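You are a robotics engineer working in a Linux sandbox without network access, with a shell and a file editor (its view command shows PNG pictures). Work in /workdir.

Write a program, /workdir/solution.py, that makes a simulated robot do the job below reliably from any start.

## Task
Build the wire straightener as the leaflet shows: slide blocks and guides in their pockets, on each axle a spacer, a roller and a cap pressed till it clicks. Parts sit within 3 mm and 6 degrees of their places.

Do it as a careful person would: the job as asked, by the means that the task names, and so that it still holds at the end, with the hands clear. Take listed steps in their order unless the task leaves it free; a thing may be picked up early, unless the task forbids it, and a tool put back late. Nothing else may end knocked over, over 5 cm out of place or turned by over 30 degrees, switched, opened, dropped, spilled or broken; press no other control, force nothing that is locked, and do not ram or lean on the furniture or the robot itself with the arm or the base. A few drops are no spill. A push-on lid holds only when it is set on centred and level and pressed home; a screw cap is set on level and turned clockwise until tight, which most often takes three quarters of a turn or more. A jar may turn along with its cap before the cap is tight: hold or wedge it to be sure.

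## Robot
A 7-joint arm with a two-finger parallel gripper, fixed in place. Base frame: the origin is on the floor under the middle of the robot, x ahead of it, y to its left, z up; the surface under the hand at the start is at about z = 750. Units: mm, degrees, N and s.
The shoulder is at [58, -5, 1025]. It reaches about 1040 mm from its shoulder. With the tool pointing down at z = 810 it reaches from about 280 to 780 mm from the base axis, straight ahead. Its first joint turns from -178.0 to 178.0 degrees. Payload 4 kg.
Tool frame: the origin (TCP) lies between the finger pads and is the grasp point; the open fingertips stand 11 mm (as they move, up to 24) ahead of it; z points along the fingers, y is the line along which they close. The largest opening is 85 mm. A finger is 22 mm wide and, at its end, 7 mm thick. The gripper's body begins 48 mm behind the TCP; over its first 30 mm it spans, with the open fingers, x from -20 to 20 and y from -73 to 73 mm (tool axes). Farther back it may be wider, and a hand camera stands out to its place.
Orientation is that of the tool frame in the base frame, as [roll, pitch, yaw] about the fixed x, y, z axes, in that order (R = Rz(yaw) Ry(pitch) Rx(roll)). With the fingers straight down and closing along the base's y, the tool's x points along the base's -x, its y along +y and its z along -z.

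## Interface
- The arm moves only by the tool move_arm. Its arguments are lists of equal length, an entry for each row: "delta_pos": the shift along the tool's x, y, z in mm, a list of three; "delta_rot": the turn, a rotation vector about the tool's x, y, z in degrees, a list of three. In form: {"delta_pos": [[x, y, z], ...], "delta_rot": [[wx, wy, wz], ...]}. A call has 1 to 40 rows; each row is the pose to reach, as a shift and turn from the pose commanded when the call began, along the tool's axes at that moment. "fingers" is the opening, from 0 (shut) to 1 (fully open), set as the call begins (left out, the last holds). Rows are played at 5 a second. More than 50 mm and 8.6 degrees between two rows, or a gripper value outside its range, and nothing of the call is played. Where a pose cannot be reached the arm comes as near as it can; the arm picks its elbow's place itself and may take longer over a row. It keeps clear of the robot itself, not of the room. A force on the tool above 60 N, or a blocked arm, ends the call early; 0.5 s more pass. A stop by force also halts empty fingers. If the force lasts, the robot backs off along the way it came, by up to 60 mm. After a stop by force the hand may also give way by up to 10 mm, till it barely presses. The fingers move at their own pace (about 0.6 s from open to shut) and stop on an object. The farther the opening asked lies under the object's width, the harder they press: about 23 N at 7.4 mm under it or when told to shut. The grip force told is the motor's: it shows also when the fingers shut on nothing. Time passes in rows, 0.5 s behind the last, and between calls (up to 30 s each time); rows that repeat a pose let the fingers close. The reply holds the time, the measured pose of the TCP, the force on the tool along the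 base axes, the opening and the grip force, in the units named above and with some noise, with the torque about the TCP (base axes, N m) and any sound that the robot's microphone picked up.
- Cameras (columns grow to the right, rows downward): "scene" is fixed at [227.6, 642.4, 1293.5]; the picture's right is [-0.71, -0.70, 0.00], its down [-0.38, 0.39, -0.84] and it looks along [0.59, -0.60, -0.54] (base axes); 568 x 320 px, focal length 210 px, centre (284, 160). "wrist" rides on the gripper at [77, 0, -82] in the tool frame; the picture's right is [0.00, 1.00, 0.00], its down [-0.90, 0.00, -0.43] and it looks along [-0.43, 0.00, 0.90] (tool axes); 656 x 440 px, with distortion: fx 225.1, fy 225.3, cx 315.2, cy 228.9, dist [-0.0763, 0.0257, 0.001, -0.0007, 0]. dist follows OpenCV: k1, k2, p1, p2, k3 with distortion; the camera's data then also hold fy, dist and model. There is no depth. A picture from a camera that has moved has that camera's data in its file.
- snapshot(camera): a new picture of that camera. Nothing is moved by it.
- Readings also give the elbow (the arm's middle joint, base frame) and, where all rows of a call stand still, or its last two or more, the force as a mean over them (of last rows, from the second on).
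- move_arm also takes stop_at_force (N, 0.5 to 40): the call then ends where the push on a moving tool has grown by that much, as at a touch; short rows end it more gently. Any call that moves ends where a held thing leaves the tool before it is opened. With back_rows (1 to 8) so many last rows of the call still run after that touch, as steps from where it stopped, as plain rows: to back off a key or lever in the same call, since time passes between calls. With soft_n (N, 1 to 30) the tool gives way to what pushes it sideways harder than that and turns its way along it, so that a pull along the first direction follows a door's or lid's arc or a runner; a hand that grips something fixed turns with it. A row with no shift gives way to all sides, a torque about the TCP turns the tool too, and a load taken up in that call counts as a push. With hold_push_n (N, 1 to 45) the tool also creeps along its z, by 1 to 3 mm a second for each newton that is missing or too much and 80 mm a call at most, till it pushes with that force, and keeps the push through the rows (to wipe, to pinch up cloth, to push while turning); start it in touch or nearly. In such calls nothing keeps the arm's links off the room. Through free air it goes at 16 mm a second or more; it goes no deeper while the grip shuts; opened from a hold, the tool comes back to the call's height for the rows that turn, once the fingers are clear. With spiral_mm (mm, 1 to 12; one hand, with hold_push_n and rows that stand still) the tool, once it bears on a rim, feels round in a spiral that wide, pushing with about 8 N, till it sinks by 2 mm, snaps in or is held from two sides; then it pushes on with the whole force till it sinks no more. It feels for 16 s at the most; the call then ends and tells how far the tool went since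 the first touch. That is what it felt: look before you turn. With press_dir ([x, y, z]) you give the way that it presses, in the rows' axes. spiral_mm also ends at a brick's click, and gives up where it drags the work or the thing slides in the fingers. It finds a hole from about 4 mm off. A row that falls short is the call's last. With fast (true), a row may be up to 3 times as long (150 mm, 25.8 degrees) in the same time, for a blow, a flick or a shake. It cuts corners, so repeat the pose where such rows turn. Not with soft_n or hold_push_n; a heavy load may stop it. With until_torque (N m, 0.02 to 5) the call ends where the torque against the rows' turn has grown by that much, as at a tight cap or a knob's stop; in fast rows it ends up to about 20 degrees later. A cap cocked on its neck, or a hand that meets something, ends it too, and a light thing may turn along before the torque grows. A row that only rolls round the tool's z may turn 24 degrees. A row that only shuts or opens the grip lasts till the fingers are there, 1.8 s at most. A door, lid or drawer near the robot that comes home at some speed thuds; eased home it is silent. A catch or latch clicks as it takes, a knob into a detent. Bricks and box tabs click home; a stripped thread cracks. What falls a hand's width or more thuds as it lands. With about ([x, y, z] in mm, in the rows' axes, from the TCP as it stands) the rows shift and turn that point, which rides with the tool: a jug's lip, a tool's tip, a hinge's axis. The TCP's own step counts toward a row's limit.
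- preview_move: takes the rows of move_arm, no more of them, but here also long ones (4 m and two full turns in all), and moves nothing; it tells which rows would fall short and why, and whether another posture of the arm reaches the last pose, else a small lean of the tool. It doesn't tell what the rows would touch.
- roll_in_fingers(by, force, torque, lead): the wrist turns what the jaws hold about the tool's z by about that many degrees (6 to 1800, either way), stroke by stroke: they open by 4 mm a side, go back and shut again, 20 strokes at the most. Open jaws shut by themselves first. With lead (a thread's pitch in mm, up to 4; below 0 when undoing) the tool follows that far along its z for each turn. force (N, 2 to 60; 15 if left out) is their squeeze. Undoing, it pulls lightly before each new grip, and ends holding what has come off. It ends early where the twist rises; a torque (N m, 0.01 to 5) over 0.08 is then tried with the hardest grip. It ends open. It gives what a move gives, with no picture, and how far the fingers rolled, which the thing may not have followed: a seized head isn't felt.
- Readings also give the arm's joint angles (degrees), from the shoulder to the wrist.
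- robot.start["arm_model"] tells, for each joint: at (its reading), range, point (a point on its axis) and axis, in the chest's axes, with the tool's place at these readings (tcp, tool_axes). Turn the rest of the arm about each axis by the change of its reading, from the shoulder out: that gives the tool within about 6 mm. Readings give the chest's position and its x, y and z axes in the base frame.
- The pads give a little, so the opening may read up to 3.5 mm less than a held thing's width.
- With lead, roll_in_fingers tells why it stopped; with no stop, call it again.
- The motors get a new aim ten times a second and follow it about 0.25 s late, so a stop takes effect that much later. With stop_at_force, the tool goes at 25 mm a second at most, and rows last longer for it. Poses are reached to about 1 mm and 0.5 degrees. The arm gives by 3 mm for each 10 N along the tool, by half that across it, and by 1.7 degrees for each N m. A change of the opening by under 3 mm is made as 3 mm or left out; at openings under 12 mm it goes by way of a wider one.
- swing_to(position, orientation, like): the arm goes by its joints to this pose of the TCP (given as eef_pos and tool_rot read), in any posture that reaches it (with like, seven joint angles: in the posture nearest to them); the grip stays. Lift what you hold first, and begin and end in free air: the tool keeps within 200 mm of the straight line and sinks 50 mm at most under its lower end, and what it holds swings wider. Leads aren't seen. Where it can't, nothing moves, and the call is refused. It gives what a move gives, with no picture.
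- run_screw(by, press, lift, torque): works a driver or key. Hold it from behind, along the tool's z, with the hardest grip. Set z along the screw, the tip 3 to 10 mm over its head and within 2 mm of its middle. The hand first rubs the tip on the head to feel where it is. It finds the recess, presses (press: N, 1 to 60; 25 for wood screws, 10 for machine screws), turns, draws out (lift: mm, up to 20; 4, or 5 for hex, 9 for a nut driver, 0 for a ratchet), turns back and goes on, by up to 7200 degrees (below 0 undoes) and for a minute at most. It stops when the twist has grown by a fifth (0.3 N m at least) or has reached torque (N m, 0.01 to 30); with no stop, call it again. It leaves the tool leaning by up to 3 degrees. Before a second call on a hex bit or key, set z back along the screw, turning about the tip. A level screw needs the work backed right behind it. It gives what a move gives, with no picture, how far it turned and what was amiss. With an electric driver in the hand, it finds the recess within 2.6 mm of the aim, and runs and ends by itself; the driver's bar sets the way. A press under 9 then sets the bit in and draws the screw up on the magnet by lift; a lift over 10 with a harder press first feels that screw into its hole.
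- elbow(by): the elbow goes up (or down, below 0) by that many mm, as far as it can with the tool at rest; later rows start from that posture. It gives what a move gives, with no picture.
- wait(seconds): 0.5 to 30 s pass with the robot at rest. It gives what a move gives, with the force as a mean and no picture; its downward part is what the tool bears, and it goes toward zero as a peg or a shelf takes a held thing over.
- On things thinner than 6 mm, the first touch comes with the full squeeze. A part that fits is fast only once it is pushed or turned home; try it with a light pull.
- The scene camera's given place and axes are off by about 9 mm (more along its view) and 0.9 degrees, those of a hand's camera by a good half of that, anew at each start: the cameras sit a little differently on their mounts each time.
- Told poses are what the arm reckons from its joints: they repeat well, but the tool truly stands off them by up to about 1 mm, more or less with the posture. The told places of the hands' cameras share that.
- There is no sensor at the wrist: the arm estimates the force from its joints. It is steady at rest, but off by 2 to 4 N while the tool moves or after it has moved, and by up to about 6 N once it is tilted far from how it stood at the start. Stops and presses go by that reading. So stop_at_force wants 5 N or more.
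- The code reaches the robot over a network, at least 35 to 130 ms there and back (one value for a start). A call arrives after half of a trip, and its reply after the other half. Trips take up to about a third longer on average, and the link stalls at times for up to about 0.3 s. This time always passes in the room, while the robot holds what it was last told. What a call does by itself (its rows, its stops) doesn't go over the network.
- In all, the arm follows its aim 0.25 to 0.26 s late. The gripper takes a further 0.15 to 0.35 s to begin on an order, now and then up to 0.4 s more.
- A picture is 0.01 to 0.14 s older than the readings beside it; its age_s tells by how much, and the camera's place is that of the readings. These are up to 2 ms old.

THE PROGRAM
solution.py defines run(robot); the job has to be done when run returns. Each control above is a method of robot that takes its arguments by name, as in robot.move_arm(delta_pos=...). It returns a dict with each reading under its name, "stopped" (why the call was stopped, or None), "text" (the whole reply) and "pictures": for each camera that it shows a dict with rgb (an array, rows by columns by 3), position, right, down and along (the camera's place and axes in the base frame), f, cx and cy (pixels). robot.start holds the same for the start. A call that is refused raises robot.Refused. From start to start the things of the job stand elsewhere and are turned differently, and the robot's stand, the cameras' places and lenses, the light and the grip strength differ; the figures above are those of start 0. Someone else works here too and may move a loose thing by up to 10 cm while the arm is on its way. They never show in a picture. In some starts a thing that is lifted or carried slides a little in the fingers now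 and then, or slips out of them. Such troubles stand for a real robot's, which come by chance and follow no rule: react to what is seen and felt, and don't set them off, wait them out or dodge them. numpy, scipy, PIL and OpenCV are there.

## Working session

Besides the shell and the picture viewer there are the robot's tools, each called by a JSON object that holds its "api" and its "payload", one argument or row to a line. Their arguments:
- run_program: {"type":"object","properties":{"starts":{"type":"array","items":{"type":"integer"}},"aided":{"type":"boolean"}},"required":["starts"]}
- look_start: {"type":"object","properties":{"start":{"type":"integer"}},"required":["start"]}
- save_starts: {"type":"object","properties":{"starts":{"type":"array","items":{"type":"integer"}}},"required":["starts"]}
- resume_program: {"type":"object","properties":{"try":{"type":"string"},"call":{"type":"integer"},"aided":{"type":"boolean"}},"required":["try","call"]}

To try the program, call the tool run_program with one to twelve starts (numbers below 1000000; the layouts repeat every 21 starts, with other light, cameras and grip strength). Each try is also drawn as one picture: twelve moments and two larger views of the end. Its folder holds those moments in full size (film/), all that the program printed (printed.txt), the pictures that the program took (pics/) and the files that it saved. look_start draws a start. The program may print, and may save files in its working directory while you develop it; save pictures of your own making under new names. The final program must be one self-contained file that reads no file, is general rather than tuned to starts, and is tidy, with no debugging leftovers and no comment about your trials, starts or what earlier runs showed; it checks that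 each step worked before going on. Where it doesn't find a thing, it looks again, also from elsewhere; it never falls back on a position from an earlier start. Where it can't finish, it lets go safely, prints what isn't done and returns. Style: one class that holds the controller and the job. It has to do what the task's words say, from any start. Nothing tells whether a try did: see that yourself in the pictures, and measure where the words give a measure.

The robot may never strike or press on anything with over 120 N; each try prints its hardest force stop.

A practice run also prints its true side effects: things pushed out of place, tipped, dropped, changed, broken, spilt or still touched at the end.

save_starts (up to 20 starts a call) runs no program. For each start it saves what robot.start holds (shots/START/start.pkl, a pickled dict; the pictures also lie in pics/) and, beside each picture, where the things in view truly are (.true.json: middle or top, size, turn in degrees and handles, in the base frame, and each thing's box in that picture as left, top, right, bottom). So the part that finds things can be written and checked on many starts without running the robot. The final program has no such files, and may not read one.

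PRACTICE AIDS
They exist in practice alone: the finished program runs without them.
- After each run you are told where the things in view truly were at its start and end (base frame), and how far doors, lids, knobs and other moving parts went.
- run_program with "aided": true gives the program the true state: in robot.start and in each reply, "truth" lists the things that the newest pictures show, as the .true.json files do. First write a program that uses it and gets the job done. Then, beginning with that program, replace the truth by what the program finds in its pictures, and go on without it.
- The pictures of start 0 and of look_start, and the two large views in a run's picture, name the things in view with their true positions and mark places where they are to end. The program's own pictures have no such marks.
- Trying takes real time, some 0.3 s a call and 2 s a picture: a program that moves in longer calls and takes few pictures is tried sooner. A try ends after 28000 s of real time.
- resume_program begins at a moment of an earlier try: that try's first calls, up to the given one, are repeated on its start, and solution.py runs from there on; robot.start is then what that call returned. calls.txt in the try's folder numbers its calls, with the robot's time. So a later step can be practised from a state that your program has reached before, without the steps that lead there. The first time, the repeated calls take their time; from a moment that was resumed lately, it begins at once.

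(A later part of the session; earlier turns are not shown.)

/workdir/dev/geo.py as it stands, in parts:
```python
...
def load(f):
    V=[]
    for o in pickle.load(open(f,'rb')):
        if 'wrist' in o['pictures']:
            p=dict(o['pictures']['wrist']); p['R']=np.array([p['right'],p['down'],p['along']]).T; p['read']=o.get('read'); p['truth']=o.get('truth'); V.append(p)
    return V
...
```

```bash
cd /workdir && ls -la . src dev runs | head -100 && cat src/0_head.py src/1_init.py
```

```text
.:
total 64
drwxr-xr-x  8 agent agent  4096 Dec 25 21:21 .
drwxr-xr-x 22 root  root   4096 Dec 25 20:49 ..
drwxr-xr-x  3 agent agent  4096 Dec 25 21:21 dev
drwxr-xr-x  2 agent agent  4096 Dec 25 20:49 pics
drwxr-xr-x 21 agent agent  4096 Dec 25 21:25 runs
drwxr-xr-x 22 agent agent  4096 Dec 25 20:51 shots
-rw-r--r--  1 agent agent 27742 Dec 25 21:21 solution.py
drwxr-xr-x  2 agent agent  4096 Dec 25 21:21 src
drwxr-xr-x  3 agent agent  4096 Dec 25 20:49 start0

dev:
total 44
drwxr-xr-x 3 agent agent 4096 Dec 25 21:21 .
drwxr-xr-x 8 agent agent 4096 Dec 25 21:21 ..
drwxr-xr-x 2 agent agent 4096 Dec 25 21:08 __pycache__
-rw-r--r-- 1 agent agent 2516 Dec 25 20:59 ba.py
-rw-r--r-- 1 agent agent 1278 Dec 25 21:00 bedm.py
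-rw-r--r-- 1 agent agent 2235 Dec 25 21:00 bedm2.py
-rw-r--r-- 1 agent agent 2385 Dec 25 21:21 collect_tail.py
-rw-r--r-- 1 agent agent 1192 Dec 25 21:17 fing.py
-rw-r--r-- 1 agent agent 1776 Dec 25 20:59 geo.py
-rw-r--r-- 1 agent agent 3080 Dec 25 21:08 mini.py
-rw-r--r-- 1 agent agent  671 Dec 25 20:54 sheet.py

runs:
total 84
drwxr-xr-x 21 agent agent 4096 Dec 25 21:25 .
drwxr-xr-x  8 agent agent 4096 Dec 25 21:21 ..
drwxr-xr-x  4 agent agent 4096 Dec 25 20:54 002_start0
drwxr-xr-x  4 agent agent 4096 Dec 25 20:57 003_start0
drwxr-xr-x  4 agent agent 4096 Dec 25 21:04 004_start0
drwxr-xr-x  4 agent agent 4096 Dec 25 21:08 005_start0
drwxr-xr-x  4 agent agent 4096 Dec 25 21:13 006_start0
drwxr-xr-x  4 agent agent 4096 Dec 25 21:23 007_start1
drwxr-xr-x  4 agent agent 4096 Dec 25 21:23 007_start5
drwxr-xr-x  4 agent agent 4096 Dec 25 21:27 008_start10
drwxr-xr-x  4 agent agent 4096 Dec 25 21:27 008_start11
drwxr-xr-x  4 agent agent 4096 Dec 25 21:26 008_start12
drwxr-xr-x  4 agent agent 4096 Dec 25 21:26 008_start13
drwxr-xr-x  4 agent agent 4096 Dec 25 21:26 008_start14
drwxr-xr-x  4 agent agent 4096 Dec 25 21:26 008_start15
drwxr-xr-x  4 agent agent 4096 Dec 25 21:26 008_start17
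drwxr-xr-x  4 agent agent 4096 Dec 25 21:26 008_start2
drwxr-xr-x  4 agent agent 4096 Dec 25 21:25 008_start3
drwxr-xr-x  4 agent agent 4096 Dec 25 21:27 008_start6
drwxr-xr-x  4 agent agent 4096 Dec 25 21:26 008_start7
drwxr-xr-x  4 agent agent 4096 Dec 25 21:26 008_start8

src:
total 44
drwxr-xr-x 2 agent agent  4096 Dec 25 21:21 .
drwxr-xr-x 8 agent agent  4096 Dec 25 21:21 ..
-rw-r--r-- 1 agent agent  3483 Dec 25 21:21 0_head.py
-rw-r--r-- 1 agent agent   930 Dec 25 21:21 1_init.py
-rw-r--r-- 1 agent agent 12293 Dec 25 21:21 2_arm.py
-rw-r--r-- 1 agent agent  8651 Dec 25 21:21 3_camera.py
"""Builds the wire straightener: slide blocks, spacers, rollers, caps and guides, in the leaflet's order.

The hand camera is first calibrated on the markings of the kit board. The board, the bed and the parts are then found
by fitting their shapes to its pictures. Parts that are tipped over or hard to reach are stood up on a free spot first.
Poses are 4 x 4 matrices in the base frame; units are mm, degrees and N.
"""
from itertools import combinations, product
from types import SimpleNamespace

import cv2
import numpy as np
from scipy.optimize import least_squares
from scipy.spatial import ConvexHull
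from scipy.spatial.transform import Rotation

X, Y, Z = np.eye(3)
inv, norm = np.linalg.inv, np.linalg.norm

# The arm and the hand.
UPPER_ARM, FOREARM, HAND = 420.8, 314.4, 309.5
SHOULDER_OFFSET, ELBOW_OFFSET = 11.8, 12.8
JOINT_LOW = np.array([-165, -118, -165, 18, -165, -110, -165])
JOINT_HIGH = np.array([165, 118, 165, 138, 165, 110, 165])
SWIVELS = np.array([0, -15, 15, -30, 30, -45, 45])
FULL_OPENING = 85.0
FINGER_REACH = ([0, 17, 34, 51, 68, 85], [23.9, 24.1, 23.1, 20.6, 16.6, 10.7])  # opening, tips ahead of the TCP

# The kit. A part's origin is the middle of its body and its z is its axis; the bed's origin is under its middle.
BOARD_SIZE = (350, 660, 12)
BED_SIZE = (90, 260, 14)
AXLE_RADIUS, AXLE_TOP, BOSS_TOP, POCKET_RIM = 4, 63, 32, 22
FIXED_AXLES = [(14, 66), (14, 0), (14, -66)]
BLOCK_POCKETS = [(-14, 33), (-14, -33)]
GUIDE_POCKETS = [(0, 112), (0, -112)]
RING_RADII = (6.5, 11.0)  # the dark seal in a roller's face
EYELET_HEIGHT = 11.5  # above a guide's middle
KINDS = {
    "block": SimpleNamespace(size=(32, 26, 18), round=False, bevel=0.5, colour="blue", seat=23.0),
    "spacer": SimpleNamespace(size=(18, 18, 10), round=True, bevel=0.8, colour="yellow", seat=37.0),
    "roller": SimpleNamespace(size=(32, 32, 12), round=True, bevel=0.5, colour="dark", seat=48.0),
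    "cap": SimpleNamespace(size=(16, 16, 13), round=True, bevel=1.0, colour="red", seat=60.5),
    "guide": SimpleNamespace(size=(22, 16, 45), round=False, bevel=0.5, colour="yellow", seat=36.5),
}


def shift(at):
    """The pose (or poses) of a plain translation."""
    at = np.asarray(at, float)
    pose = np.tile(np.eye(4), at.shape[:-1] + (1, 1))
    pose[..., :3, 3] = at
    return pose


def turn(axis, degrees=1.0):
    """The pose (or poses) of a plain rotation."""
    vector = np.asarray(degrees, float)[..., None] * axis
    pose = shift(0 * vector)
    pose[..., :3, :3] = Rotation.from_rotvec(vector.reshape(-1, 3), degrees=True).as_matrix().reshape(
        vector.shape + (3,))
    return pose


def carry(pose, points):
    """Points given in a pose's own axes, in the axes that the pose is given in."""
    return points @ np.swapaxes(pose[..., :3, :3], -1, -2) + pose[..., None, :3, 3]


def unit(vectors):
    return vectors / np.maximum(norm(vectors, axis=-1, keepdims=True), 1e-9)


def angle(a, b):
    return np.degrees(np.arccos(np.clip(np.sum(unit(a) * unit(b), -1), -1, 1)))


def grid(*axes):
    """Every combination of the values, a row each."""
    return np.stack(np.meshgrid(*axes, indexing="ij"), -1).reshape(-1, len(axes)).astype(float)


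def solid(pose, size, cylinder=False):
    return SimpleNamespace(pose=pose, half=np.asarray(size, float) / 2, cylinder=cylinder)


def span(pose, x, y, z):
    """The box that fills these ranges of a pose's axes."""
    return solid(pose @ shift(np.mean([x, y, z], 1)), np.ptp([x, y, z], axis=1))


class Builder:
    """The controller and the job."""

    def __init__(self, robot):
        self.robot = robot
        self.snapped = False
        self.note(robot.start)
        points = robot.start["arm_model"]["point"]
        self.shoulder = np.add(robot.start["chest position"], [points[0][0], points[0][1], points[1][2]])
        self.mount = np.eye(4)  # the camera's true pose in its told one
        self.lens = (inv(self.tool) @ self.make_view(robot.start["pictures"]["wrist"]).told)[:3, 3]
        self.hand_points = {}
        self.table = 750.0
        self.board = self.bed = self.held = None
        self.furniture, self.loose = [], []
        axles = FIXED_AXLES + BLOCK_POCKETS
        self.slots = [SimpleNamespace(kind=kind, at=np.array(at, float), filled=False)
                      for kind, places in zip(KINDS, (BLOCK_POCKETS, axles, axles, axles, GUIDE_POCKETS))
                      for at in places]
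```

```bash
cd /workdir && cat src/2_arm.py
```

```text
    # ---------------------------------------------------------------- the arm

    def note(self, reply):
        """Takes over the readings of a reply."""
        self.tool = shift(reply["eef_pos"])
        self.tool[:3, :3] = Rotation.from_euler("xyz", reply["tool_rot"], degrees=True).as_matrix()
        self.joints = np.array(reply["joint angles"], float)
        self.opening = reply["grip_width"]
        self.force = np.array(reply["wrist_force"], float)
        self.snapped |= any(sound in str(reply.get("heard")) for sound in ("snap", "click"))
        return reply

    def move(self, goal, step=35.0, rest=1, **options):
        """Moves the tool straight to a pose; tells whether it got there without a stop."""
        delta = inv(self.tool) @ goal
        way, twist = delta[:3, 3], Rotation.from_matrix(delta[:3, :3]).as_rotvec(degrees=True)
        rows = min(int(max(norm(way) / step, norm(twist) / 6)) + 1, 40 - rest)
        share = np.minimum(np.arange(1, rows + rest + 1) / rows, 1)[:, None]
        reply = self.robot.move_arm(delta_pos=(share * way).tolist(), delta_rot=(share * twist).tolist(), **options)
        return not self.note(reply)["stopped"]

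    def settle(self, goal, **options):
        """Moves to a pose and takes out what the joints' friction leaves over."""
        for _ in range(3):
            if not self.move(goal, **options):
                return False
            if norm(self.tool[:3, 3] - goal[:3, 3]) < 0.45:
                break
        return True

    def fingers(self, opening):
        still = [[0.0, 0.0, 0.0]] * 4
        self.note(self.robot.move_arm(delta_pos=still, delta_rot=still,
                                      fingers=float(np.clip(opening / FULL_OPENING, 0, 1))))

    def postures(self, tools):
        """Joint angles (pose, posture, joint) for tool poses, and each posture's strain: inf where it's out of range."""
        wrist = (tools[:, :3, 3] - HAND * tools[:, :3, 2] - self.shoulder)[:, None]
        far, out = norm(wrist, axis=-1, keepdims=True), unit(wrist)
        up = unit(Z - out[..., 2:] * out)
        along = np.minimum((UPPER_ARM ** 2 - FOREARM ** 2 + far ** 2) / (2 * far), UPPER_ARM)
        swivel = np.radians(SWIVELS)[:, None]
        elbow = along * out + np.sqrt(UPPER_ARM ** 2 - along ** 2) * (
            np.cos(swivel) * up + np.sin(swivel) * np.cross(up, out))

        def aim(vector):
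            return np.degrees(np.arctan2(vector[..., 1], vector[..., 0])), angle(vector, Z)

        q1, q2 = aim(elbow)
        link = (turn(Z, q1) @ turn(Y, q2))[..., :3, :3]
        q3, q4 = aim(np.einsum("nkij,nki->nkj", link, wrist - elbow))
        link = link @ (turn(Z, q3) @ turn(Y, q4))[..., :3, :3]
        hand = np.swapaxes(link, -1, -2) @ tools[:, None, :3, :3]
        q5, q6 = aim(hand[..., :, 2])
        q7 = np.degrees(np.arctan2(hand[..., 2, 1], hand[..., 2, 0]))
        joints = np.concatenate([np.stack([q1, q2, -q3, q4, -q5, q6, q7], -1),
                                 np.stack([q1, q2, -q3, q4, 180 - q5, -q6, q7 + 180], -1)], 1)
        joints = (joints + 180) % 360 - 180
        room = np.minimum(joints - JOINT_LOW, JOINT_HIGH - joints)
        strain = (np.sum(np.maximum(1 - room / 14, 0) ** 2, -1) + np.maximum(1 - abs(joints[..., 5]) / 18, 0)
                  + 0.5 * (np.tile(SWIVELS, 2) / 45) ** 2 + 0.3 * (joints[..., 4] / 90) ** 2)
        return joints, np.where(room.min(-1) > 0, strain, np.inf)

    def best_postures(self, tools, near, lifts=0.0):
        """For each tool pose, the easiest posture at `lifts` above it that can also go down to it, and its cost."""
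        joints, strain = self.postures(shift(np.multiply.outer(lifts, Z)) @ tools)
        if np.any(lifts):
            low, low_strain = self.postures(tools)
            strain = np.where(abs(low - joints).max(-1) < 45, np.maximum(strain, low_strain), np.inf)
        cost = strain + abs(joints - near).max(-1) / 150
        rows, best = np.arange(len(tools)), cost.argmin(1)
        return joints[rows, best], cost[rows, best]

    def forward(self, joints):
        """The tool poses at these joint angles."""
        q = joints.T
        return (shift(self.shoulder) @ turn(Z, q[0]) @ turn(Y, q[1]) @ shift([0, -SHOULDER_OFFSET, UPPER_ARM])
                @ turn(Z, -q[2]) @ turn(Y, q[3]) @ shift([0, ELBOW_OFFSET, FOREARM]) @ turn(Z, -q[4])
                @ turn(Y, q[5]) @ turn(Z, 180 - q[6]) @ shift(HAND * Z))

    def swing_is_clear(self, start, end, solids):
        """Whether the hand and its load stay clear on the joints' way between two (pose, joints) stations."""
        share = np.linspace(0, 1, 8 + int(abs(end[1] - start[1]).max() / 5))[:, None]
        tools = self.forward(start[1] + share * (end[1] - start[1]))
        line = start[0][:3, 3] + share * (end[0][:3, 3] - start[0][:3, 3])
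        tools[:, :3, 3] += (1 - share) * (line[0] - tools[0, :3, 3]) + share * (line[-1] - tools[-1, :3, 3])
        gaps = self.hand_gaps(tools, self.opening, solids)
        if self.held:
            gaps = np.minimum(gaps, self.gaps(carry(tools @ self.held.grip, self.corners(self.held.kind)), solids))
        return (gaps.min() > min(12, gaps[0] - 1, gaps[-1] - 1) and norm(tools[:, :3, 3] - line, axis=1).max() < 160
                and tools[:, 2, 3].min() > line[:, 2].min() - 35)

    def travel(self, goal, joints):
        """Swings to a pose in the given posture, by way of higher and nearer stations where the direct way is barred."""
        def raised(pose, near, by):
            inward = unit((self.shoulder - pose[:3, 3]) * [1, 1, 0])
            poses = shift(by * Z + np.outer([0, 30, 60, 100], inward)) @ pose
            found, costs = self.best_postures(poses, near)
            best = np.argmin(costs + [0, 0.1, 0.2, 0.3])
            return [(poses[best], found[best])] if np.isfinite(costs[best]) else []

        def routes():
            start, end = (self.tool, self.joints), (goal, joints)
            yield [start, end]
            for by in (40, 90, 160):
                first, last = raised(*start, by), raised(*end, by)
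                yield from ([start, *first, end], [start, *last, end], [start, *first, *last, end])
            for yaw in (-30, 30, -90, 90):
                hub = shift(self.shoulder + [420, 100, -60]) @ self.facing(yaw, 0)
                middle = raised(hub, (start[1] + end[1]) / 2, 0)
                yield from ([start, *middle, end], [start, *first, *middle, *last, end])

        solids = self.obstacles()
        for route in routes():
            if not all(self.swing_is_clear(a, b, solids) for a, b in zip(route, route[1:])):
                continue
            for pose, like in route[1:]:
                turned = Rotation.from_matrix(pose[:3, :3]).as_euler("xyz", degrees=True)
                try:
                    reply = self.robot.swing_to(position=pose[:3, 3].tolist(), orientation=turned.tolist(),
                                                like=like.tolist())
                except self.robot.Refused:
                    return False
                if self.note(reply)["stopped"]:
                    return False
            return norm(self.tool[:3, 3] - goal[:3, 3]) < 5
        return False

    @staticmethod
    def facing(yaw, tilt):
        """The tool pointing down, with its tip tilted away from the camera's side, and turned about the vertical."""
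        return turn(Z, yaw) @ turn(Y, 180 - np.asarray(tilt))

    # ---------------------------------------------------------------- room for the hand

    @staticmethod
    def hand_solids(opening):
        """The hand in its own axes: pads, finger links, knuckles and body, then wrist and cameras."""
        half, tip, own = opening / 2, np.interp(opening, *FINGER_REACH), np.eye(4)
        boxes = []
        for x, y, z in (((-11, 11), (0, 7), (-37, 0)), ((-7.5, 7.5), (7, 13), (-26, -6)),
                        ((-9, 9), (7, 17), (-42, -26)), ((-16, 16), (1, 31), (-62, -39))):
            boxes += [span(own, x, side * (half + np.array(y)), tip + np.array(z)) for side in (-1, 1)]
        return boxes + [span(own, (-20, 20), (-73, 73), (-100, -50)), span(own, (-42, 42), (-42, 42), (-330, -78)),
                        span(own, (62, 108), (-24, 24), (-122, -68)), span(own, (35, 82), (-48, 48), (-172, -135))]

    def hand_gaps(self, tools, opening, solids):
        """How far the hand stays from the solids at each of these tool poses."""
        opening = int(round(opening))
        if opening not in self.hand_points:
            points = []
            for box in self.hand_solids(opening):
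                pitch = 4.5 if box.half.max() < 19 and box.half.min() < 4 else 6 + box.half.max() / 6
                ticks = grid(*(np.linspace(-1, 1, int(2 * half / pitch) + 2) for half in box.half))
                points.append(carry(box.pose, ticks[abs(ticks).max(1) == 1] * box.half))
            self.hand_points[opening] = np.vstack(points)
        return self.gaps(carry(tools, self.hand_points[opening]), solids)

    @staticmethod
    def gaps(clouds, solids, beyond=20.0):
        """The least distance of each point cloud from the solids (below 0 inside), as far as `beyond`."""
        least = np.full(clouds.shape[:-1], beyond)
        lowest = clouds[..., 2]
        for body in solids:
            extent = abs(body.pose[:3, :3]) @ body.half + beyond
            middle = body.pose[:3, 3]
            near = lowest < middle[2] + extent[2]
            near[near] = (abs(clouds[near] - middle) < extent).all(-1)
            local = abs((clouds[near] - middle) @ body.pose[:3, :3])
            if body.cylinder:
                local[:, :2] = norm(local[:, :2], axis=1, keepdims=True) * [1, 0]
            over = local - body.half
            least[near] = np.minimum(least[near], norm(np.maximum(over, 0), axis=1) + np.minimum(over.max(1), 0))
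        return least.min(-1)

    @staticmethod
    def part_solids(kind, pose):
        spec = KINDS[kind]
        solids = [solid(pose, spec.size, spec.round)]
        if kind == "block":
            length = AXLE_TOP - BOSS_TOP
            solids.append(solid(pose @ shift((spec.size[2] + length) / 2 * Z), (2 * AXLE_RADIUS,) * 2 + (length,), True))
        return solids

    def corners(self, kind):
        """Points on the outside of a part, in its own axes."""
        points = self.shapes[kind].vertices
        return np.vstack([points, (AXLE_TOP - KINDS[kind].seat) * Z]) if kind == "block" else points

    def fixtures(self):
        """The table, the board, the bed, and what stands around the board."""
        solids = [span(np.eye(4), (0, 1500), (-1500, 1500), (0, self.table)), *self.furniture]
        if self.board is not None:
            solids.append(solid(self.board, BOARD_SIZE))
        if self.bed is not None:
            solids.append(solid(self.bed @ shift(BED_SIZE[2] / 2 * Z), BED_SIZE))
            solids += [span(self.bed, x, y, (0, 6.5)) for x, y in (((-55, 55), (-32, 32)), ((-22, 22), (-140, 140)))]
            for x, y in FIXED_AXLES:
                solids += [solid(self.bed @ shift([x, y, top / 2]), (across, across, top), True)
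                           for across, top in ((20, BOSS_TOP), (2 * AXLE_RADIUS, AXLE_TOP))]
            for kind, pockets in (("block", BLOCK_POCKETS), ("guide", GUIDE_POCKETS)):
                long, wide = np.array(KINDS[kind].size[:2]) / 2 + 4
                for pocket, side in product(pockets, (-1, 1)):
                    at = self.bed @ shift([*pocket, 0])
                    solids += [span(at, (side * long, side * (long - 3.5)), (-wide, wide), (0, POCKET_RIM)),
                               span(at, (-long, long), (side * wide, side * (wide - 3.5)), (0, POCKET_RIM))]
        return solids

    def obstacles(self, but=None):
        """Everything that the hand must keep off, leaving out one loose part or one slot's part."""
        parts = [(part.kind, part.pose) for part in self.loose if part is not but]
        parts += [(slot.kind, self.seat(slot)) for slot in self.slots if slot.filled and slot is not but]
        return self.fixtures() + [body for kind, pose in parts for body in self.part_solids(kind, pose)]

    def seat(self, slot):
        """The pose of a part in this slot."""
        return self.bed @ shift([*slot.at, KINDS[slot.kind].seat])
```

```bash
cd /workdir && cat src/3_camera.py dev/collect_tail.py
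```

```text
    # ---------------------------------------------------------------- the hand camera

    def make_view(self, picture):
        told = shift(picture["position"])
        told[:3, :3] = np.transpose([picture["right"], picture["down"], picture["along"]])
        return SimpleNamespace(
            rgb=picture["rgb"].astype(np.float32), told=told, tool=self.tool, opening=self.opening, masks={},
            focal=np.array([picture["f"], picture.get("fy", picture["f"])]),
            centre=np.array([picture["cx"], picture["cy"]]), dist=np.array(picture.get("dist", np.zeros(5)), float))

    def look(self):
        return self.make_view(self.robot.snapshot(camera="wrist")["pictures"]["wrist"])

    def look_at(self, target, yaw, tilt, distance, unlike=()):
        """Takes a picture of a point from as near the wished direction as can be, but not from where others were taken."""
        wishes = grid(np.arange(-90, 91, 15), np.arange(-10, 61, 10), [1, 1.25, 1.6])
        tools = self.facing(yaw + wishes[:, 0], tilt + wishes[:, 1])
        sights = tools[:, :3, :3] @ unit(Z - 0.33 * X)
        eyes = target - sights * distance * wishes[:, 2:]
        tools[:, :3, 3] = eyes - tools[:, :3, :3] @ self.lens
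        joints, costs = self.best_postures(tools, self.joints)
        costs += abs(wishes[:, 0]) / 25 + abs(wishes[:, 1]) / 15 + 5 * (wishes[:, 2] - 1)
        for view in unlike:
            costs += np.maximum(30 - angle(sights, target - self.camera(view)[:3, 3]), 0) / 3
        solids = self.obstacles()
        costs += 5 * self.blocked(np.tile(target, (len(eyes), 1)), eyes, self.fixtures())
        tries = 0
        for i in np.argsort(costs):
            if not np.isfinite(costs[i]) or tries == 4:
                break
            if self.hand_gaps(tools[i:i + 1], self.opening, solids)[0] > 18:
                tries += 1
                if self.travel(tools[i], joints[i]):
                    return self.look()
        raise RuntimeError("there is no place to look from")

    def bearing(self, point):
        """The direction of a point from the shoulder."""
        return np.degrees(np.arctan2(point[1] - self.shoulder[1], point[0] - self.shoulder[0]))

    def camera(self, view):
        return view.told @ self.mount

    def project(self, view, points):
        camera = self.camera(view)
        local = (points - camera[:3, 3]) @ camera[:3, :3]
        x, y = np.moveaxis(np.clip(local[..., :2] / np.maximum(local[..., 2:], 1e-3), -2.5, 2.5), -1, 0)
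        k1, k2, p1, p2, k3 = view.dist
        r2 = x * x + y * y
        scale = 1 + r2 * (k1 + r2 * (k2 + r2 * k3))
        bent = [x * scale + 2 * p1 * x * y + p2 * (r2 + 2 * x * x), y * scale + p1 * (r2 + 2 * y * y) + 2 * p2 * x * y]
        return np.stack(bent, -1) * view.focal + view.centre

    @staticmethod
    def sights(view, pixels):
        """The directions of pixels in the camera's own axes."""
        matrix = np.array([[view.focal[0], 0, view.centre[0]], [0, view.focal[1], view.centre[1]], Z])
        flat = cv2.undistortPoints(np.asarray(pixels, float).reshape(-1, 1, 2), matrix, view.dist).reshape(-1, 2)
        return np.c_[flat, np.ones(len(flat))]

    def sample(self, view, image, points):
        """An image's values at a 2-d array of points; NaN outside the picture."""
        pixels = self.project(view, points).astype(np.float32)
        return cv2.remap(image, pixels, None, cv2.INTER_LINEAR, borderValue=(np.nan,) * 4)

    @staticmethod
    def blocked(points, eyes, solids):
        """Which points have a solid (taken as a box) between them and the eye."""
        poses, halves = np.array([inv(body.pose) for body in solids]), np.array([body.half for body in solids])
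        start = carry(poses, points + 1.5 * unit(eyes - points))
        way = carry(poses, np.broadcast_to(eyes, points.shape)) - start + 1e-9
        low, high = (-halves[:, None] - start) / way, (halves[:, None] - start) / way
        enter, leave = np.minimum(low, high).max(-1), np.maximum(low, high).min(-1)
        return ((enter < leave) & (leave > 0) & (enter < 1)).any(0)

    def fingers_in(self, view):
        """The parts of the hand that show in a view."""
        return [solid(view.tool @ box.pose, 2 * box.half) for box in self.hand_solids(view.opening)[:9]]

    def unhidden(self, view, image, margin=3):
        """A copy of the image with NaN where the hand is."""
        mask = np.zeros(image.shape[:2], np.uint8)
        for box in self.fingers_in(view):
            pixels = self.project(view, carry(box.pose, grid(*[(-1, 0, 1)] * 3) * box.half))
            cv2.fillConvexPoly(mask, cv2.convexHull(pixels.round().astype(np.int32)), 1)
        image = image.copy()
        image[cv2.dilate(mask, np.ones((2 * margin + 1,) * 2, np.uint8)) > 0] = np.nan
        return image

    @staticmethod
    def plane(pose, xs, ys):
        """A 2-d array of points in a pose's xy plane."""
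        return carry(pose, grid(xs, ys, [0])).reshape(len(xs), len(ys), 3)

    def calibrate(self, views):
        """Finds the camera's true place on its mount, and the board's height, from markings seen in several views."""
        pitch, patch = 0.8, 13
        for search in (26, 5):
            points = self.plane(self.board @ shift(BOARD_SIZE[2] / 2 * Z),
                                *(np.arange(8 - size / 2, size / 2 - 8, pitch) for size in BOARD_SIZE[:2]))
            maps = []
            for view in views:
                flat = np.nan_to_num(self.sample(view, self.unhidden(view, view.rgb, 20), points))
                smooth = cv2.GaussianBlur(flat, (0, 0), 2) + 1
                hue = smooth / smooth.sum(-1, keepdims=True)
                seen = (flat.sum(-1) > 0) & (angle(self.camera(view)[:3, 3] - points, Z) < 55)
                wood = seen & (norm(hue - np.median(hue[seen], 0), axis=-1) < 0.05) if seen.any() else seen
                bare = cv2.erode(wood.astype(np.uint8), np.ones((2 * patch + 3,) * 2), borderValue=0)
                maps.append((np.pad(flat.mean(-1), patch + search), bare))
            pairs = []
            for i, (grey, bare) in enumerate(maps):
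                inner = cv2.GaussianBlur(grey, (0, 0), 1.5)[patch + search:-patch - search, patch + search:-patch - search]
                marks = cv2.goodFeaturesToTrack(inner, 50, 0.05, 12, mask=bare, blockSize=15)
                for (col, row), j in product([] if marks is None else marks[:, 0].astype(int), range(len(views))):
                    if j == i or not maps[j][1][row, col]:
                        continue
                    size = 2 * patch + 1
                    scores = cv2.matchTemplate(maps[j][0][row:, col:][:size + 2 * search, :size + 2 * search],
                                               grey[row + search:, col + search:][:size, :size], cv2.TM_CCOEFF_NORMED)
                    _, best, _, (c, r) = cv2.minMaxLoc(scores)
                    if best > 0.7 and 0 < min(c, r) and max(c, r) < 2 * search:
                        moved = [r + self.peak(*scores[r - 1:r + 2, c]), c + self.peak(*scores[r, c - 1:c + 2])]
                        other = points[row, col] + self.board[:3, :2] @ (np.array(moved) - search) * pitch
                        pairs.append([(views[k].told, self.sights(views[k], self.project(views[k], at))[0])
                                      for k, at in ((i, points[row, col]), (j, other))])
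            if len(pairs) < 100:
                return False
            told, sights = (np.array([[end[k] for end in pair] for pair in pairs]) for k in (0, 1))

            def mismatch(guess):
                cameras = told @ shift(guess[:3]) @ turn(guess[3:6])
                ways = np.einsum("npij,npj->npi", cameras[..., :3, :3], sights)
                hits = cameras[..., :2, 3] + ways[..., :2] * (guess[6] - cameras[..., 2:3, 3]) / ways[..., 2:]
                return (hits[:, 0] - hits[:, 1]).ravel()

            found = least_squares(mismatch, np.r_[np.zeros(6), self.table + BOARD_SIZE[2]], loss="soft_l1", f_scale=0.2)
            self.mount = shift(found.x[:3]) @ turn(found.x[3:6])
            self.table = found.x[6] - BOARD_SIZE[2]
            self.board[2, 3] = self.table + BOARD_SIZE[2] / 2
        self.lens = (inv(views[0].tool) @ self.camera(views[0]))[:3, 3]
        print(f"camera calibrated on {len(pairs)} matches, to {np.median(abs(found.fun)):.2f} mm")
        return np.median(abs(found.fun)) < 0.6

    @staticmethod
    def peak(before, at, after):
        """Where the parabola through three neighbouring values peaks, from the middle one."""
        return np.clip((after - before) / np.maximum(2 * (2 * at - before - after), 1e-9), -0.5, 0.5)

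import pickle
def run(robot):
    b=Builder(robot); b.shapes={}
    log=[]; truth={}
    snap=robot.snapshot
    def look():
        o=snap(camera='wrist'); v=b.make_view(o['pictures']['wrist'])
        for t in o['truth']: truth[(t['name'],tuple(t['centre']))]=t
        log.append(dict(pic=o['pictures']['wrist'],tool=b.tool,opening=b.opening,tag=tag,truth=o['truth'])); return v
    b.look=look; tag='over'
    v=b.look_at(np.array([600,100,750.]),-15,-5,380)
    # rough board from the picture
    xs,ys=np.arange(300,1000,4.),np.arange(-500,800,4.)
    f=b.sample(v,b.unhidden(v,v.rgb,20),b.plane(shift([0,0,762]),xs,ys)); w=np.nan_to_num(np.sign(f[...,0]-f[...,1])).astype(np.float32)
    k=-np.ones((100,177),np.float32)*2; k[6:-6,6:-6]=1
    r=cv2.matchTemplate(w,k,cv2.TM_CCORR); _,m,_,(c,rr)=cv2.minMaxLoc(r)
    b.board=shift([xs[rr]+198,ys[c]+352,756]); print('board',b.board[:3,3],m/k.size)
    b.furniture=[span(b.board,(205,600),(-900,900),(0,600)),span(b.board,(-160,110),(370,640),(0,110))]
    b.bed=b.board@shift([100,0,6])
    tag='survey'; V=[]
    for x,y,yaw,tilt,d in [(-100,-330,-25,-10,270),(70,-330,-15,0,270),(70,-110,-15,0,270),(-100,-110,-25,-10,270),(-30,-200,-75,-20,200),(-30,-200,-20,25,200),(-100,0,-70,10,200),(-100,110,-25,-10,270),(70,110,-15,0,270),(70,330,-15,10,270),(-100,330,-25,0,270),(0,230,-70,15,200)]:
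        p=carry(b.board,np.array([[x,y,0.]]))[0]
        try: V.append(b.look_at(p,b.bearing(p)+yaw,tilt,d))
        except RuntimeError as e: print('fail',x,y,e)
    parts=[t for t in truth.values() if any(k in t['name'] for k in KINDS)]
    b.loose=[SimpleNamespace(kind=[k for k in KINDS if k in t['name']][0],pose=shift(t['centre'])) for t in parts]
    rng=np.random.default_rng(int(abs(b.board[1,3])))
    pick=[t for t in parts if t['tilt']]+[parts[i] for i in rng.choice(len(parts),3,replace=False)]+[max(parts,key=lambda t:np.hypot(*t['centre'][:2]))]
    for t in sorted(pick,key=lambda t:-t['centre'][1]):
        p=np.array(t['centre']); tag=('close',t['name'],tuple(p)); U=[]
        for yaw,tilt in [(-15,-15),(-70,20),(-10,25)]:
            try: U.append(b.look_at(p,b.bearing(p)+yaw,tilt,180,U))
            except RuntimeError as e: print('fail',p,e)
    pickle.dump(dict(log=log,truth=list(truth.values()),start={k:v for k,v in robot.start.items()},board=b.board),open('data.pkl','wb'))
    print(len(parts),'parts')
```

View /workdir/start0/pics/000_scene.png

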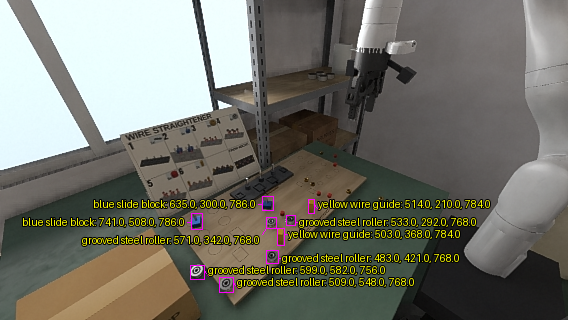

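```bash
cd /workdir && cat dev/sheet.py && ls runs/008_start12/pics | head -80 && cat runs/008_start12/printed.txt | tail -20 && python3 -c "
import pickle
d=pickle.load(open('runs/008_start12/data.pkl','rb'))
for i,l in enumerate(d['log']): print(i,l['tag'],l['tool'][:3,3].round())
for t in d['truth']: print(t)
"
```

```text
import sys, cv2, numpy as np
# usage: sheet.py out cols scale [crop x0,y0,x1,y1 | -] files...
out,cols,sc,crop=sys.argv[1],int(sys.argv[2]),float(sys.argv[3]),sys.argv[4]
ims=[]
for f in sys.argv[5:]:
    im=cv2.imread(f)
    if crop!='-':
        x0,y0,x1,y1=map(int,crop.split(',')); im=im[y0:y1,x0:x1]
    im=cv2.resize(im,None,fx=sc,fy=sc,interpolation=cv2.INTER_CUBIC if sc>=1 else cv2.INTER_AREA)
    cv2.putText(im,f.split('/')[-1][:-4],(4,14),0,0.45,(0,255,255),1)
    if ims: im=cv2.resize(im,ims[0].shape[1::-1])
    ims.append(im)
while len(ims)%cols: ims.append(ims[0]*0)
cv2.imwrite(out,np.vstack([np.hstack(ims[i:i+cols]) for i in range(0,len(ims),cols)]))
000_scene.json
000_scene.png
000_wrist.json
000_wrist.png
003_wrist.json
003_wrist.png
005_wrist.json
005_wrist.png
008_wrist.json
008_wrist.png
010_wrist.json
010_wrist.png
012_wrist.json
012_wrist.png
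015_wrist.json
015_wrist.png
017_wrist.json
017_wrist.png
020_wrist.json
020_wrist.png
022_wrist.json
022_wrist.png
025_wrist.json
025_wrist.png
027_wrist.json
027_wrist.png
029_wrist.json
029_wrist.png
032_wrist.json
032_wrist.png
035_wrist.json
035_wrist.png
039_wrist.json
039_wrist.png
043_wrist.json
043_wrist.png
046_wrist.json
046_wrist.png
051_wrist.json
051_wrist.png
055_wrist.json
055_wrist.png
059_wrist.json
059_wrist.png
063_wrist.json
063_wrist.png
067_wrist.json
067_wrist.png
071_wrist.json
071_wrist.png
073_wrist.json
073_wrist.png
076_wrist.json
076_wrist.png
078_wrist.json
078_wrist.png
081_wrist.json
081_wrist.png
083_wrist.json
083_wrist.png
085_wrist.json
085_wrist.png
088_wrist.json
088_wrist.png
090_wrist.json
090_wrist.png
board [634. 120. 756.] 0.8389830508474576
18 parts
0 over [ 583.  106. 1032.]
1 survey [ 569. -249.  922.]
2 survey [ 696. -211.  931.]
3 survey [696.   9. 931.]
4 survey [557.  14. 930.]
5 survey [ 611. -130.  853.]
6 survey [576. -63. 861.]
7 survey [532. 126. 865.]
8 survey [557. 231. 930.]
9 survey [696. 231. 931.]
10 survey [638. 463. 918.]
11 survey [527. 452. 931.]
12 survey [624. 360. 864.]
13 ('close', 'blue slide block', (np.float64(722.0), np.float64(478.0), np.float64(780.0))) [674. 461. 901.]
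14 ('close', 'blue slide block', (np.float64(722.0), np.float64(478.0), np.float64(780.0))) [648. 416. 869.]
15 ('close', 'blue slide block', (np.float64(722.0), np.float64(478.0), np.float64(780.0))) [719. 444. 865.]
16 ('close', 'blue slide block', (np.float64(722.0), np.float64(478.0), np.float64(780.0))) [680. 450. 903.]
17 ('close', 'blue slide block', (np.float64(722.0), np.float64(478.0), np.float64(780.0))) [666. 399. 870.]
18 ('close', 'blue slide block', (np.float64(722.0), np.float64(478.0), np.float64(780.0))) [672. 483. 903.]
19 ('close', 'grooved steel roller', (np.float64(517.0), np.float64(470.0), np.float64(763.0))) [496. 451. 892.]
20 ('close', 'grooved steel roller', (np.float64(517.0), np.float64(470.0), np.float64(763.0))) [446. 503. 939.]
21 ('close', 'grooved steel roller', (np.float64(517.0), np.float64(470.0), np.float64(763.0))) [496. 426. 840.]
22 ('close', 'grooved steel roller', (np.float64(645.0), np.float64(301.0), np.float64(768.0))) [658. 305. 859.]
23 ('close', 'grooved steel roller', (np.float64(645.0), np.float64(301.0), np.float64(768.0))) [638. 310. 859.]
24 ('close', 'grooved steel roller', (np.float64(645.0), np.float64(301.0), np.float64(768.0))) [612. 292. 853.]
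25 ('close', 'brass spacer', (np.float64(638.0), np.float64(-161.0), np.float64(767.0))) [ 663. -174.  854.]
26 ('close', 'brass spacer', (np.float64(638.0), np.float64(-161.0), np.float64(767.0))) [ 639. -149.  858.]
27 ('close', 'brass spacer', (np.float64(638.0), np.float64(-161.0), np.float64(767.0))) [ 622. -152.  857.]
28 ('close', 'red axle cap', (np.float64(752.0), np.float64(-278.0), np.float64(756.0))) [ 750. -275.  848.]
29 ('close', 'red axle cap', (np.float64(752.0), np.float64(-278.0), np.float64(756.0))) [ 747. -251.  844.]
30 ('close', 'red axle cap', (np.float64(752.0), np.float64(-278.0), np.float64(756.0))) [ 705. -263.  834.]
{'name': 'blue slide block', 'centre': [722.0, 478.0, 780.0], 'size': [26.0, 32.0, 49.0], 'yaw': -129.0, 'tilt': 26, 'foot_top_z': [749.0, 811.0]}
{'name': 'blue slide block', 'centre': [503.0, 419.0, 786.0], 'size': [26.0, 32.0, 49.0], 'yaw': -3.0, 'tilt': 0, 'foot_top_z': [762.0, 811.0]}
{'name': 'yellow wire guide', 'centre': [776.0, -161.0, 784.0], 'size': [16.0, 22.0, 45.0], 'yaw': 140.0, 'tilt': 0, 'foot_top_z': [762.0, 807.0]}
{'name': 'yellow wire guide', 'centre': [728.0, -191.0, 784.0], 'size': [16.0, 22.0, 45.0], 'yaw': -40.0, 'tilt': 0, 'foot_top_z': [762.0, 807.0]}
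{'name': 'brass spacer', 'centre': [638.0, -161.0, 767.0], 'size': [18.0, 18.0, 10.0], 'yaw': -18.0, 'tilt': 0, 'foot_top_z': [762.0, 772.0]}
{'name': 'grooved steel roller', 'centre': [645.0, 301.0, 768.0], 'size': [32.0, 32.0, 12.0], 'yaw': 40.0, 'tilt': 0, 'foot_top_z': [762.0, 774.0]}
{'name': 'brass spacer', 'centre': [803.0, 108.0, 767.0], 'size': [18.0, 18.0, 10.0], 'yaw': -82.0, 'tilt': 0, 'foot_top_z': [762.0, 772.0]}
{'name': 'grooved steel roller', 'centre': [635.0, 424.0, 768.0], 'size': [32.0, 32.0, 12.0], 'yaw': 38.0, 'tilt': 0, 'foot_top_z': [762.0, 774.0]}
{'name': 'brass spacer', 'centre': [581.0, -24.0, 767.0], 'size': [18.0, 18.0, 10.0], 'yaw': 17.0, 'tilt': 0, 'foot_top_z': [762.0, 772.0]}
{'name': 'grooved steel roller', 'centre': [517.0, 470.0, 763.0], 'size': [32.0, 32.0, 12.0], 'yaw': -171.0, 'tilt': 32, 'foot_top_z': [748.0, 778.0]}
{'name': 'brass spacer', 'centre': [740.0, -27.0, 767.0], 'size': [18.0, 18.0, 10.0], 'yaw': 37.0, 'tilt': 0, 'foot_top_z': [762.0, 772.0]}
{'name': 'grooved steel roller', 'centre': [549.0, 216.0, 768.0], 'size': [32.0, 32.0, 12.0], 'yaw': 176.0, 'tilt': 0, 'foot_top_z': [762.0, 774.0]}
{'name': 'brass spacer', 'centre': [627.0, -79.0, 767.0], 'size': [18.0, 18.0, 10.0], 'yaw': 40.0, 'tilt': 0, 'foot_top_z': [762.0, 772.0]}
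{'name': 'grooved steel roller', 'centre': [461.0, 315.0, 768.0], 'size': [32.0, 32.0, 12.0], 'yaw': -129.0, 'tilt': 0, 'foot_top_z': [762.0, 774.0]}
{'name': 'red axle cap', 'centre': [752.0, -278.0, 756.0], 'size': [16.0, 16.0, 13.0], 'yaw': 5.0, 'tilt': 0, 'foot_top_z': [750.0, 763.0]}
{'name': 'red axle cap', 'centre': [644.0, -239.0, 756.0], 'size': [16.0, 16.0, 13.0], 'yaw': -80.0, 'tilt': 0, 'foot_top_z': [750.0, 763.0]}
{'name': 'red axle cap', 'centre': [701.0, -25.0, 768.0], 'size': [16.0, 16.0, 13.0], 'yaw': 92.0, 'tilt': 0, 'foot_top_z': [762.0, 775.0]}
{'name': 'straightener bed', 'centre': [735.0, 130.0, 793.0], 'size': [260.0, 90.0, 63.0], 'yaw': -90.0, 'tilt': 0, 'foot_top_z': [762.0, 825.0]}
{'name': 'straightener kit board', 'centre': [635.0, 130.0, 759.0], 'size': [660.0, 350.0, 18.0], 'yaw': -90.0, 'tilt': 0, 'foot_top_z': [750.0, 768.0]}
{'name': 'carton of handles', 'centre': [610.0, 640.0, 805.0], 'size': [240.0, 220.0, 110.0], 'yaw': -90.0, 'tilt': 0, 'foot_top_z': [750.0, 860.0]}
{'name': 'straightener leaflet', 'centre': [938.0, 326.0, 883.0], 'size': [420.0, 193.0, 265.0], 'yaw': -89.0, 'tilt': 0, 'foot_top_z': [750.0, 1015.0]}
{'name': 'red axle cap', 'centre': [464.0, 84.0, 768.0], 'size': [16.0, 16.0, 13.0], 'yaw': 104.0, 'tilt': 0, 'foot_top_z': [762.0, 775.0]}
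{'name': 'red axle cap', 'centre': [438.0, -102.0, 756.0], 'size': [16.0, 16.0, 13.0], 'yaw': -157.0, 'tilt': 0, 'foot_top_z': [750.0, 763.0]}
{'name': 'nylon stock carton', 'centre': [1050.0, -210.0, 665.0], 'size': [300.0, 280.0, 200.0], 'yaw': 0.0, 'tilt': 0, 'foot_top_z': [565.0, 765.0]}
{'name': 'paper band', 'centre': [950.0, -530.0, 1045.0], 'size': [55.0, 54.0, 22.0], 'yaw': 0.0, 'tilt': 0, 'foot_top_z': [1034.0, 1056.0]}
{'name': 'paper band', 'centre': [1025.0, -530.0, 1045.0], 'size': [55.0, 54.0, 22.0], 'yaw': 40.0, 'tilt': 0, 'foot_top_z': [1034.0, 1056.0]}
```

```bash
cd /workdir && P=runs/008_start12/pics && python3 dev/sheet.py /tmp/s.png 3 1 - $(ls $P/*_wrist.png | sed -n '2,13p')
```

```text
(no output)
```

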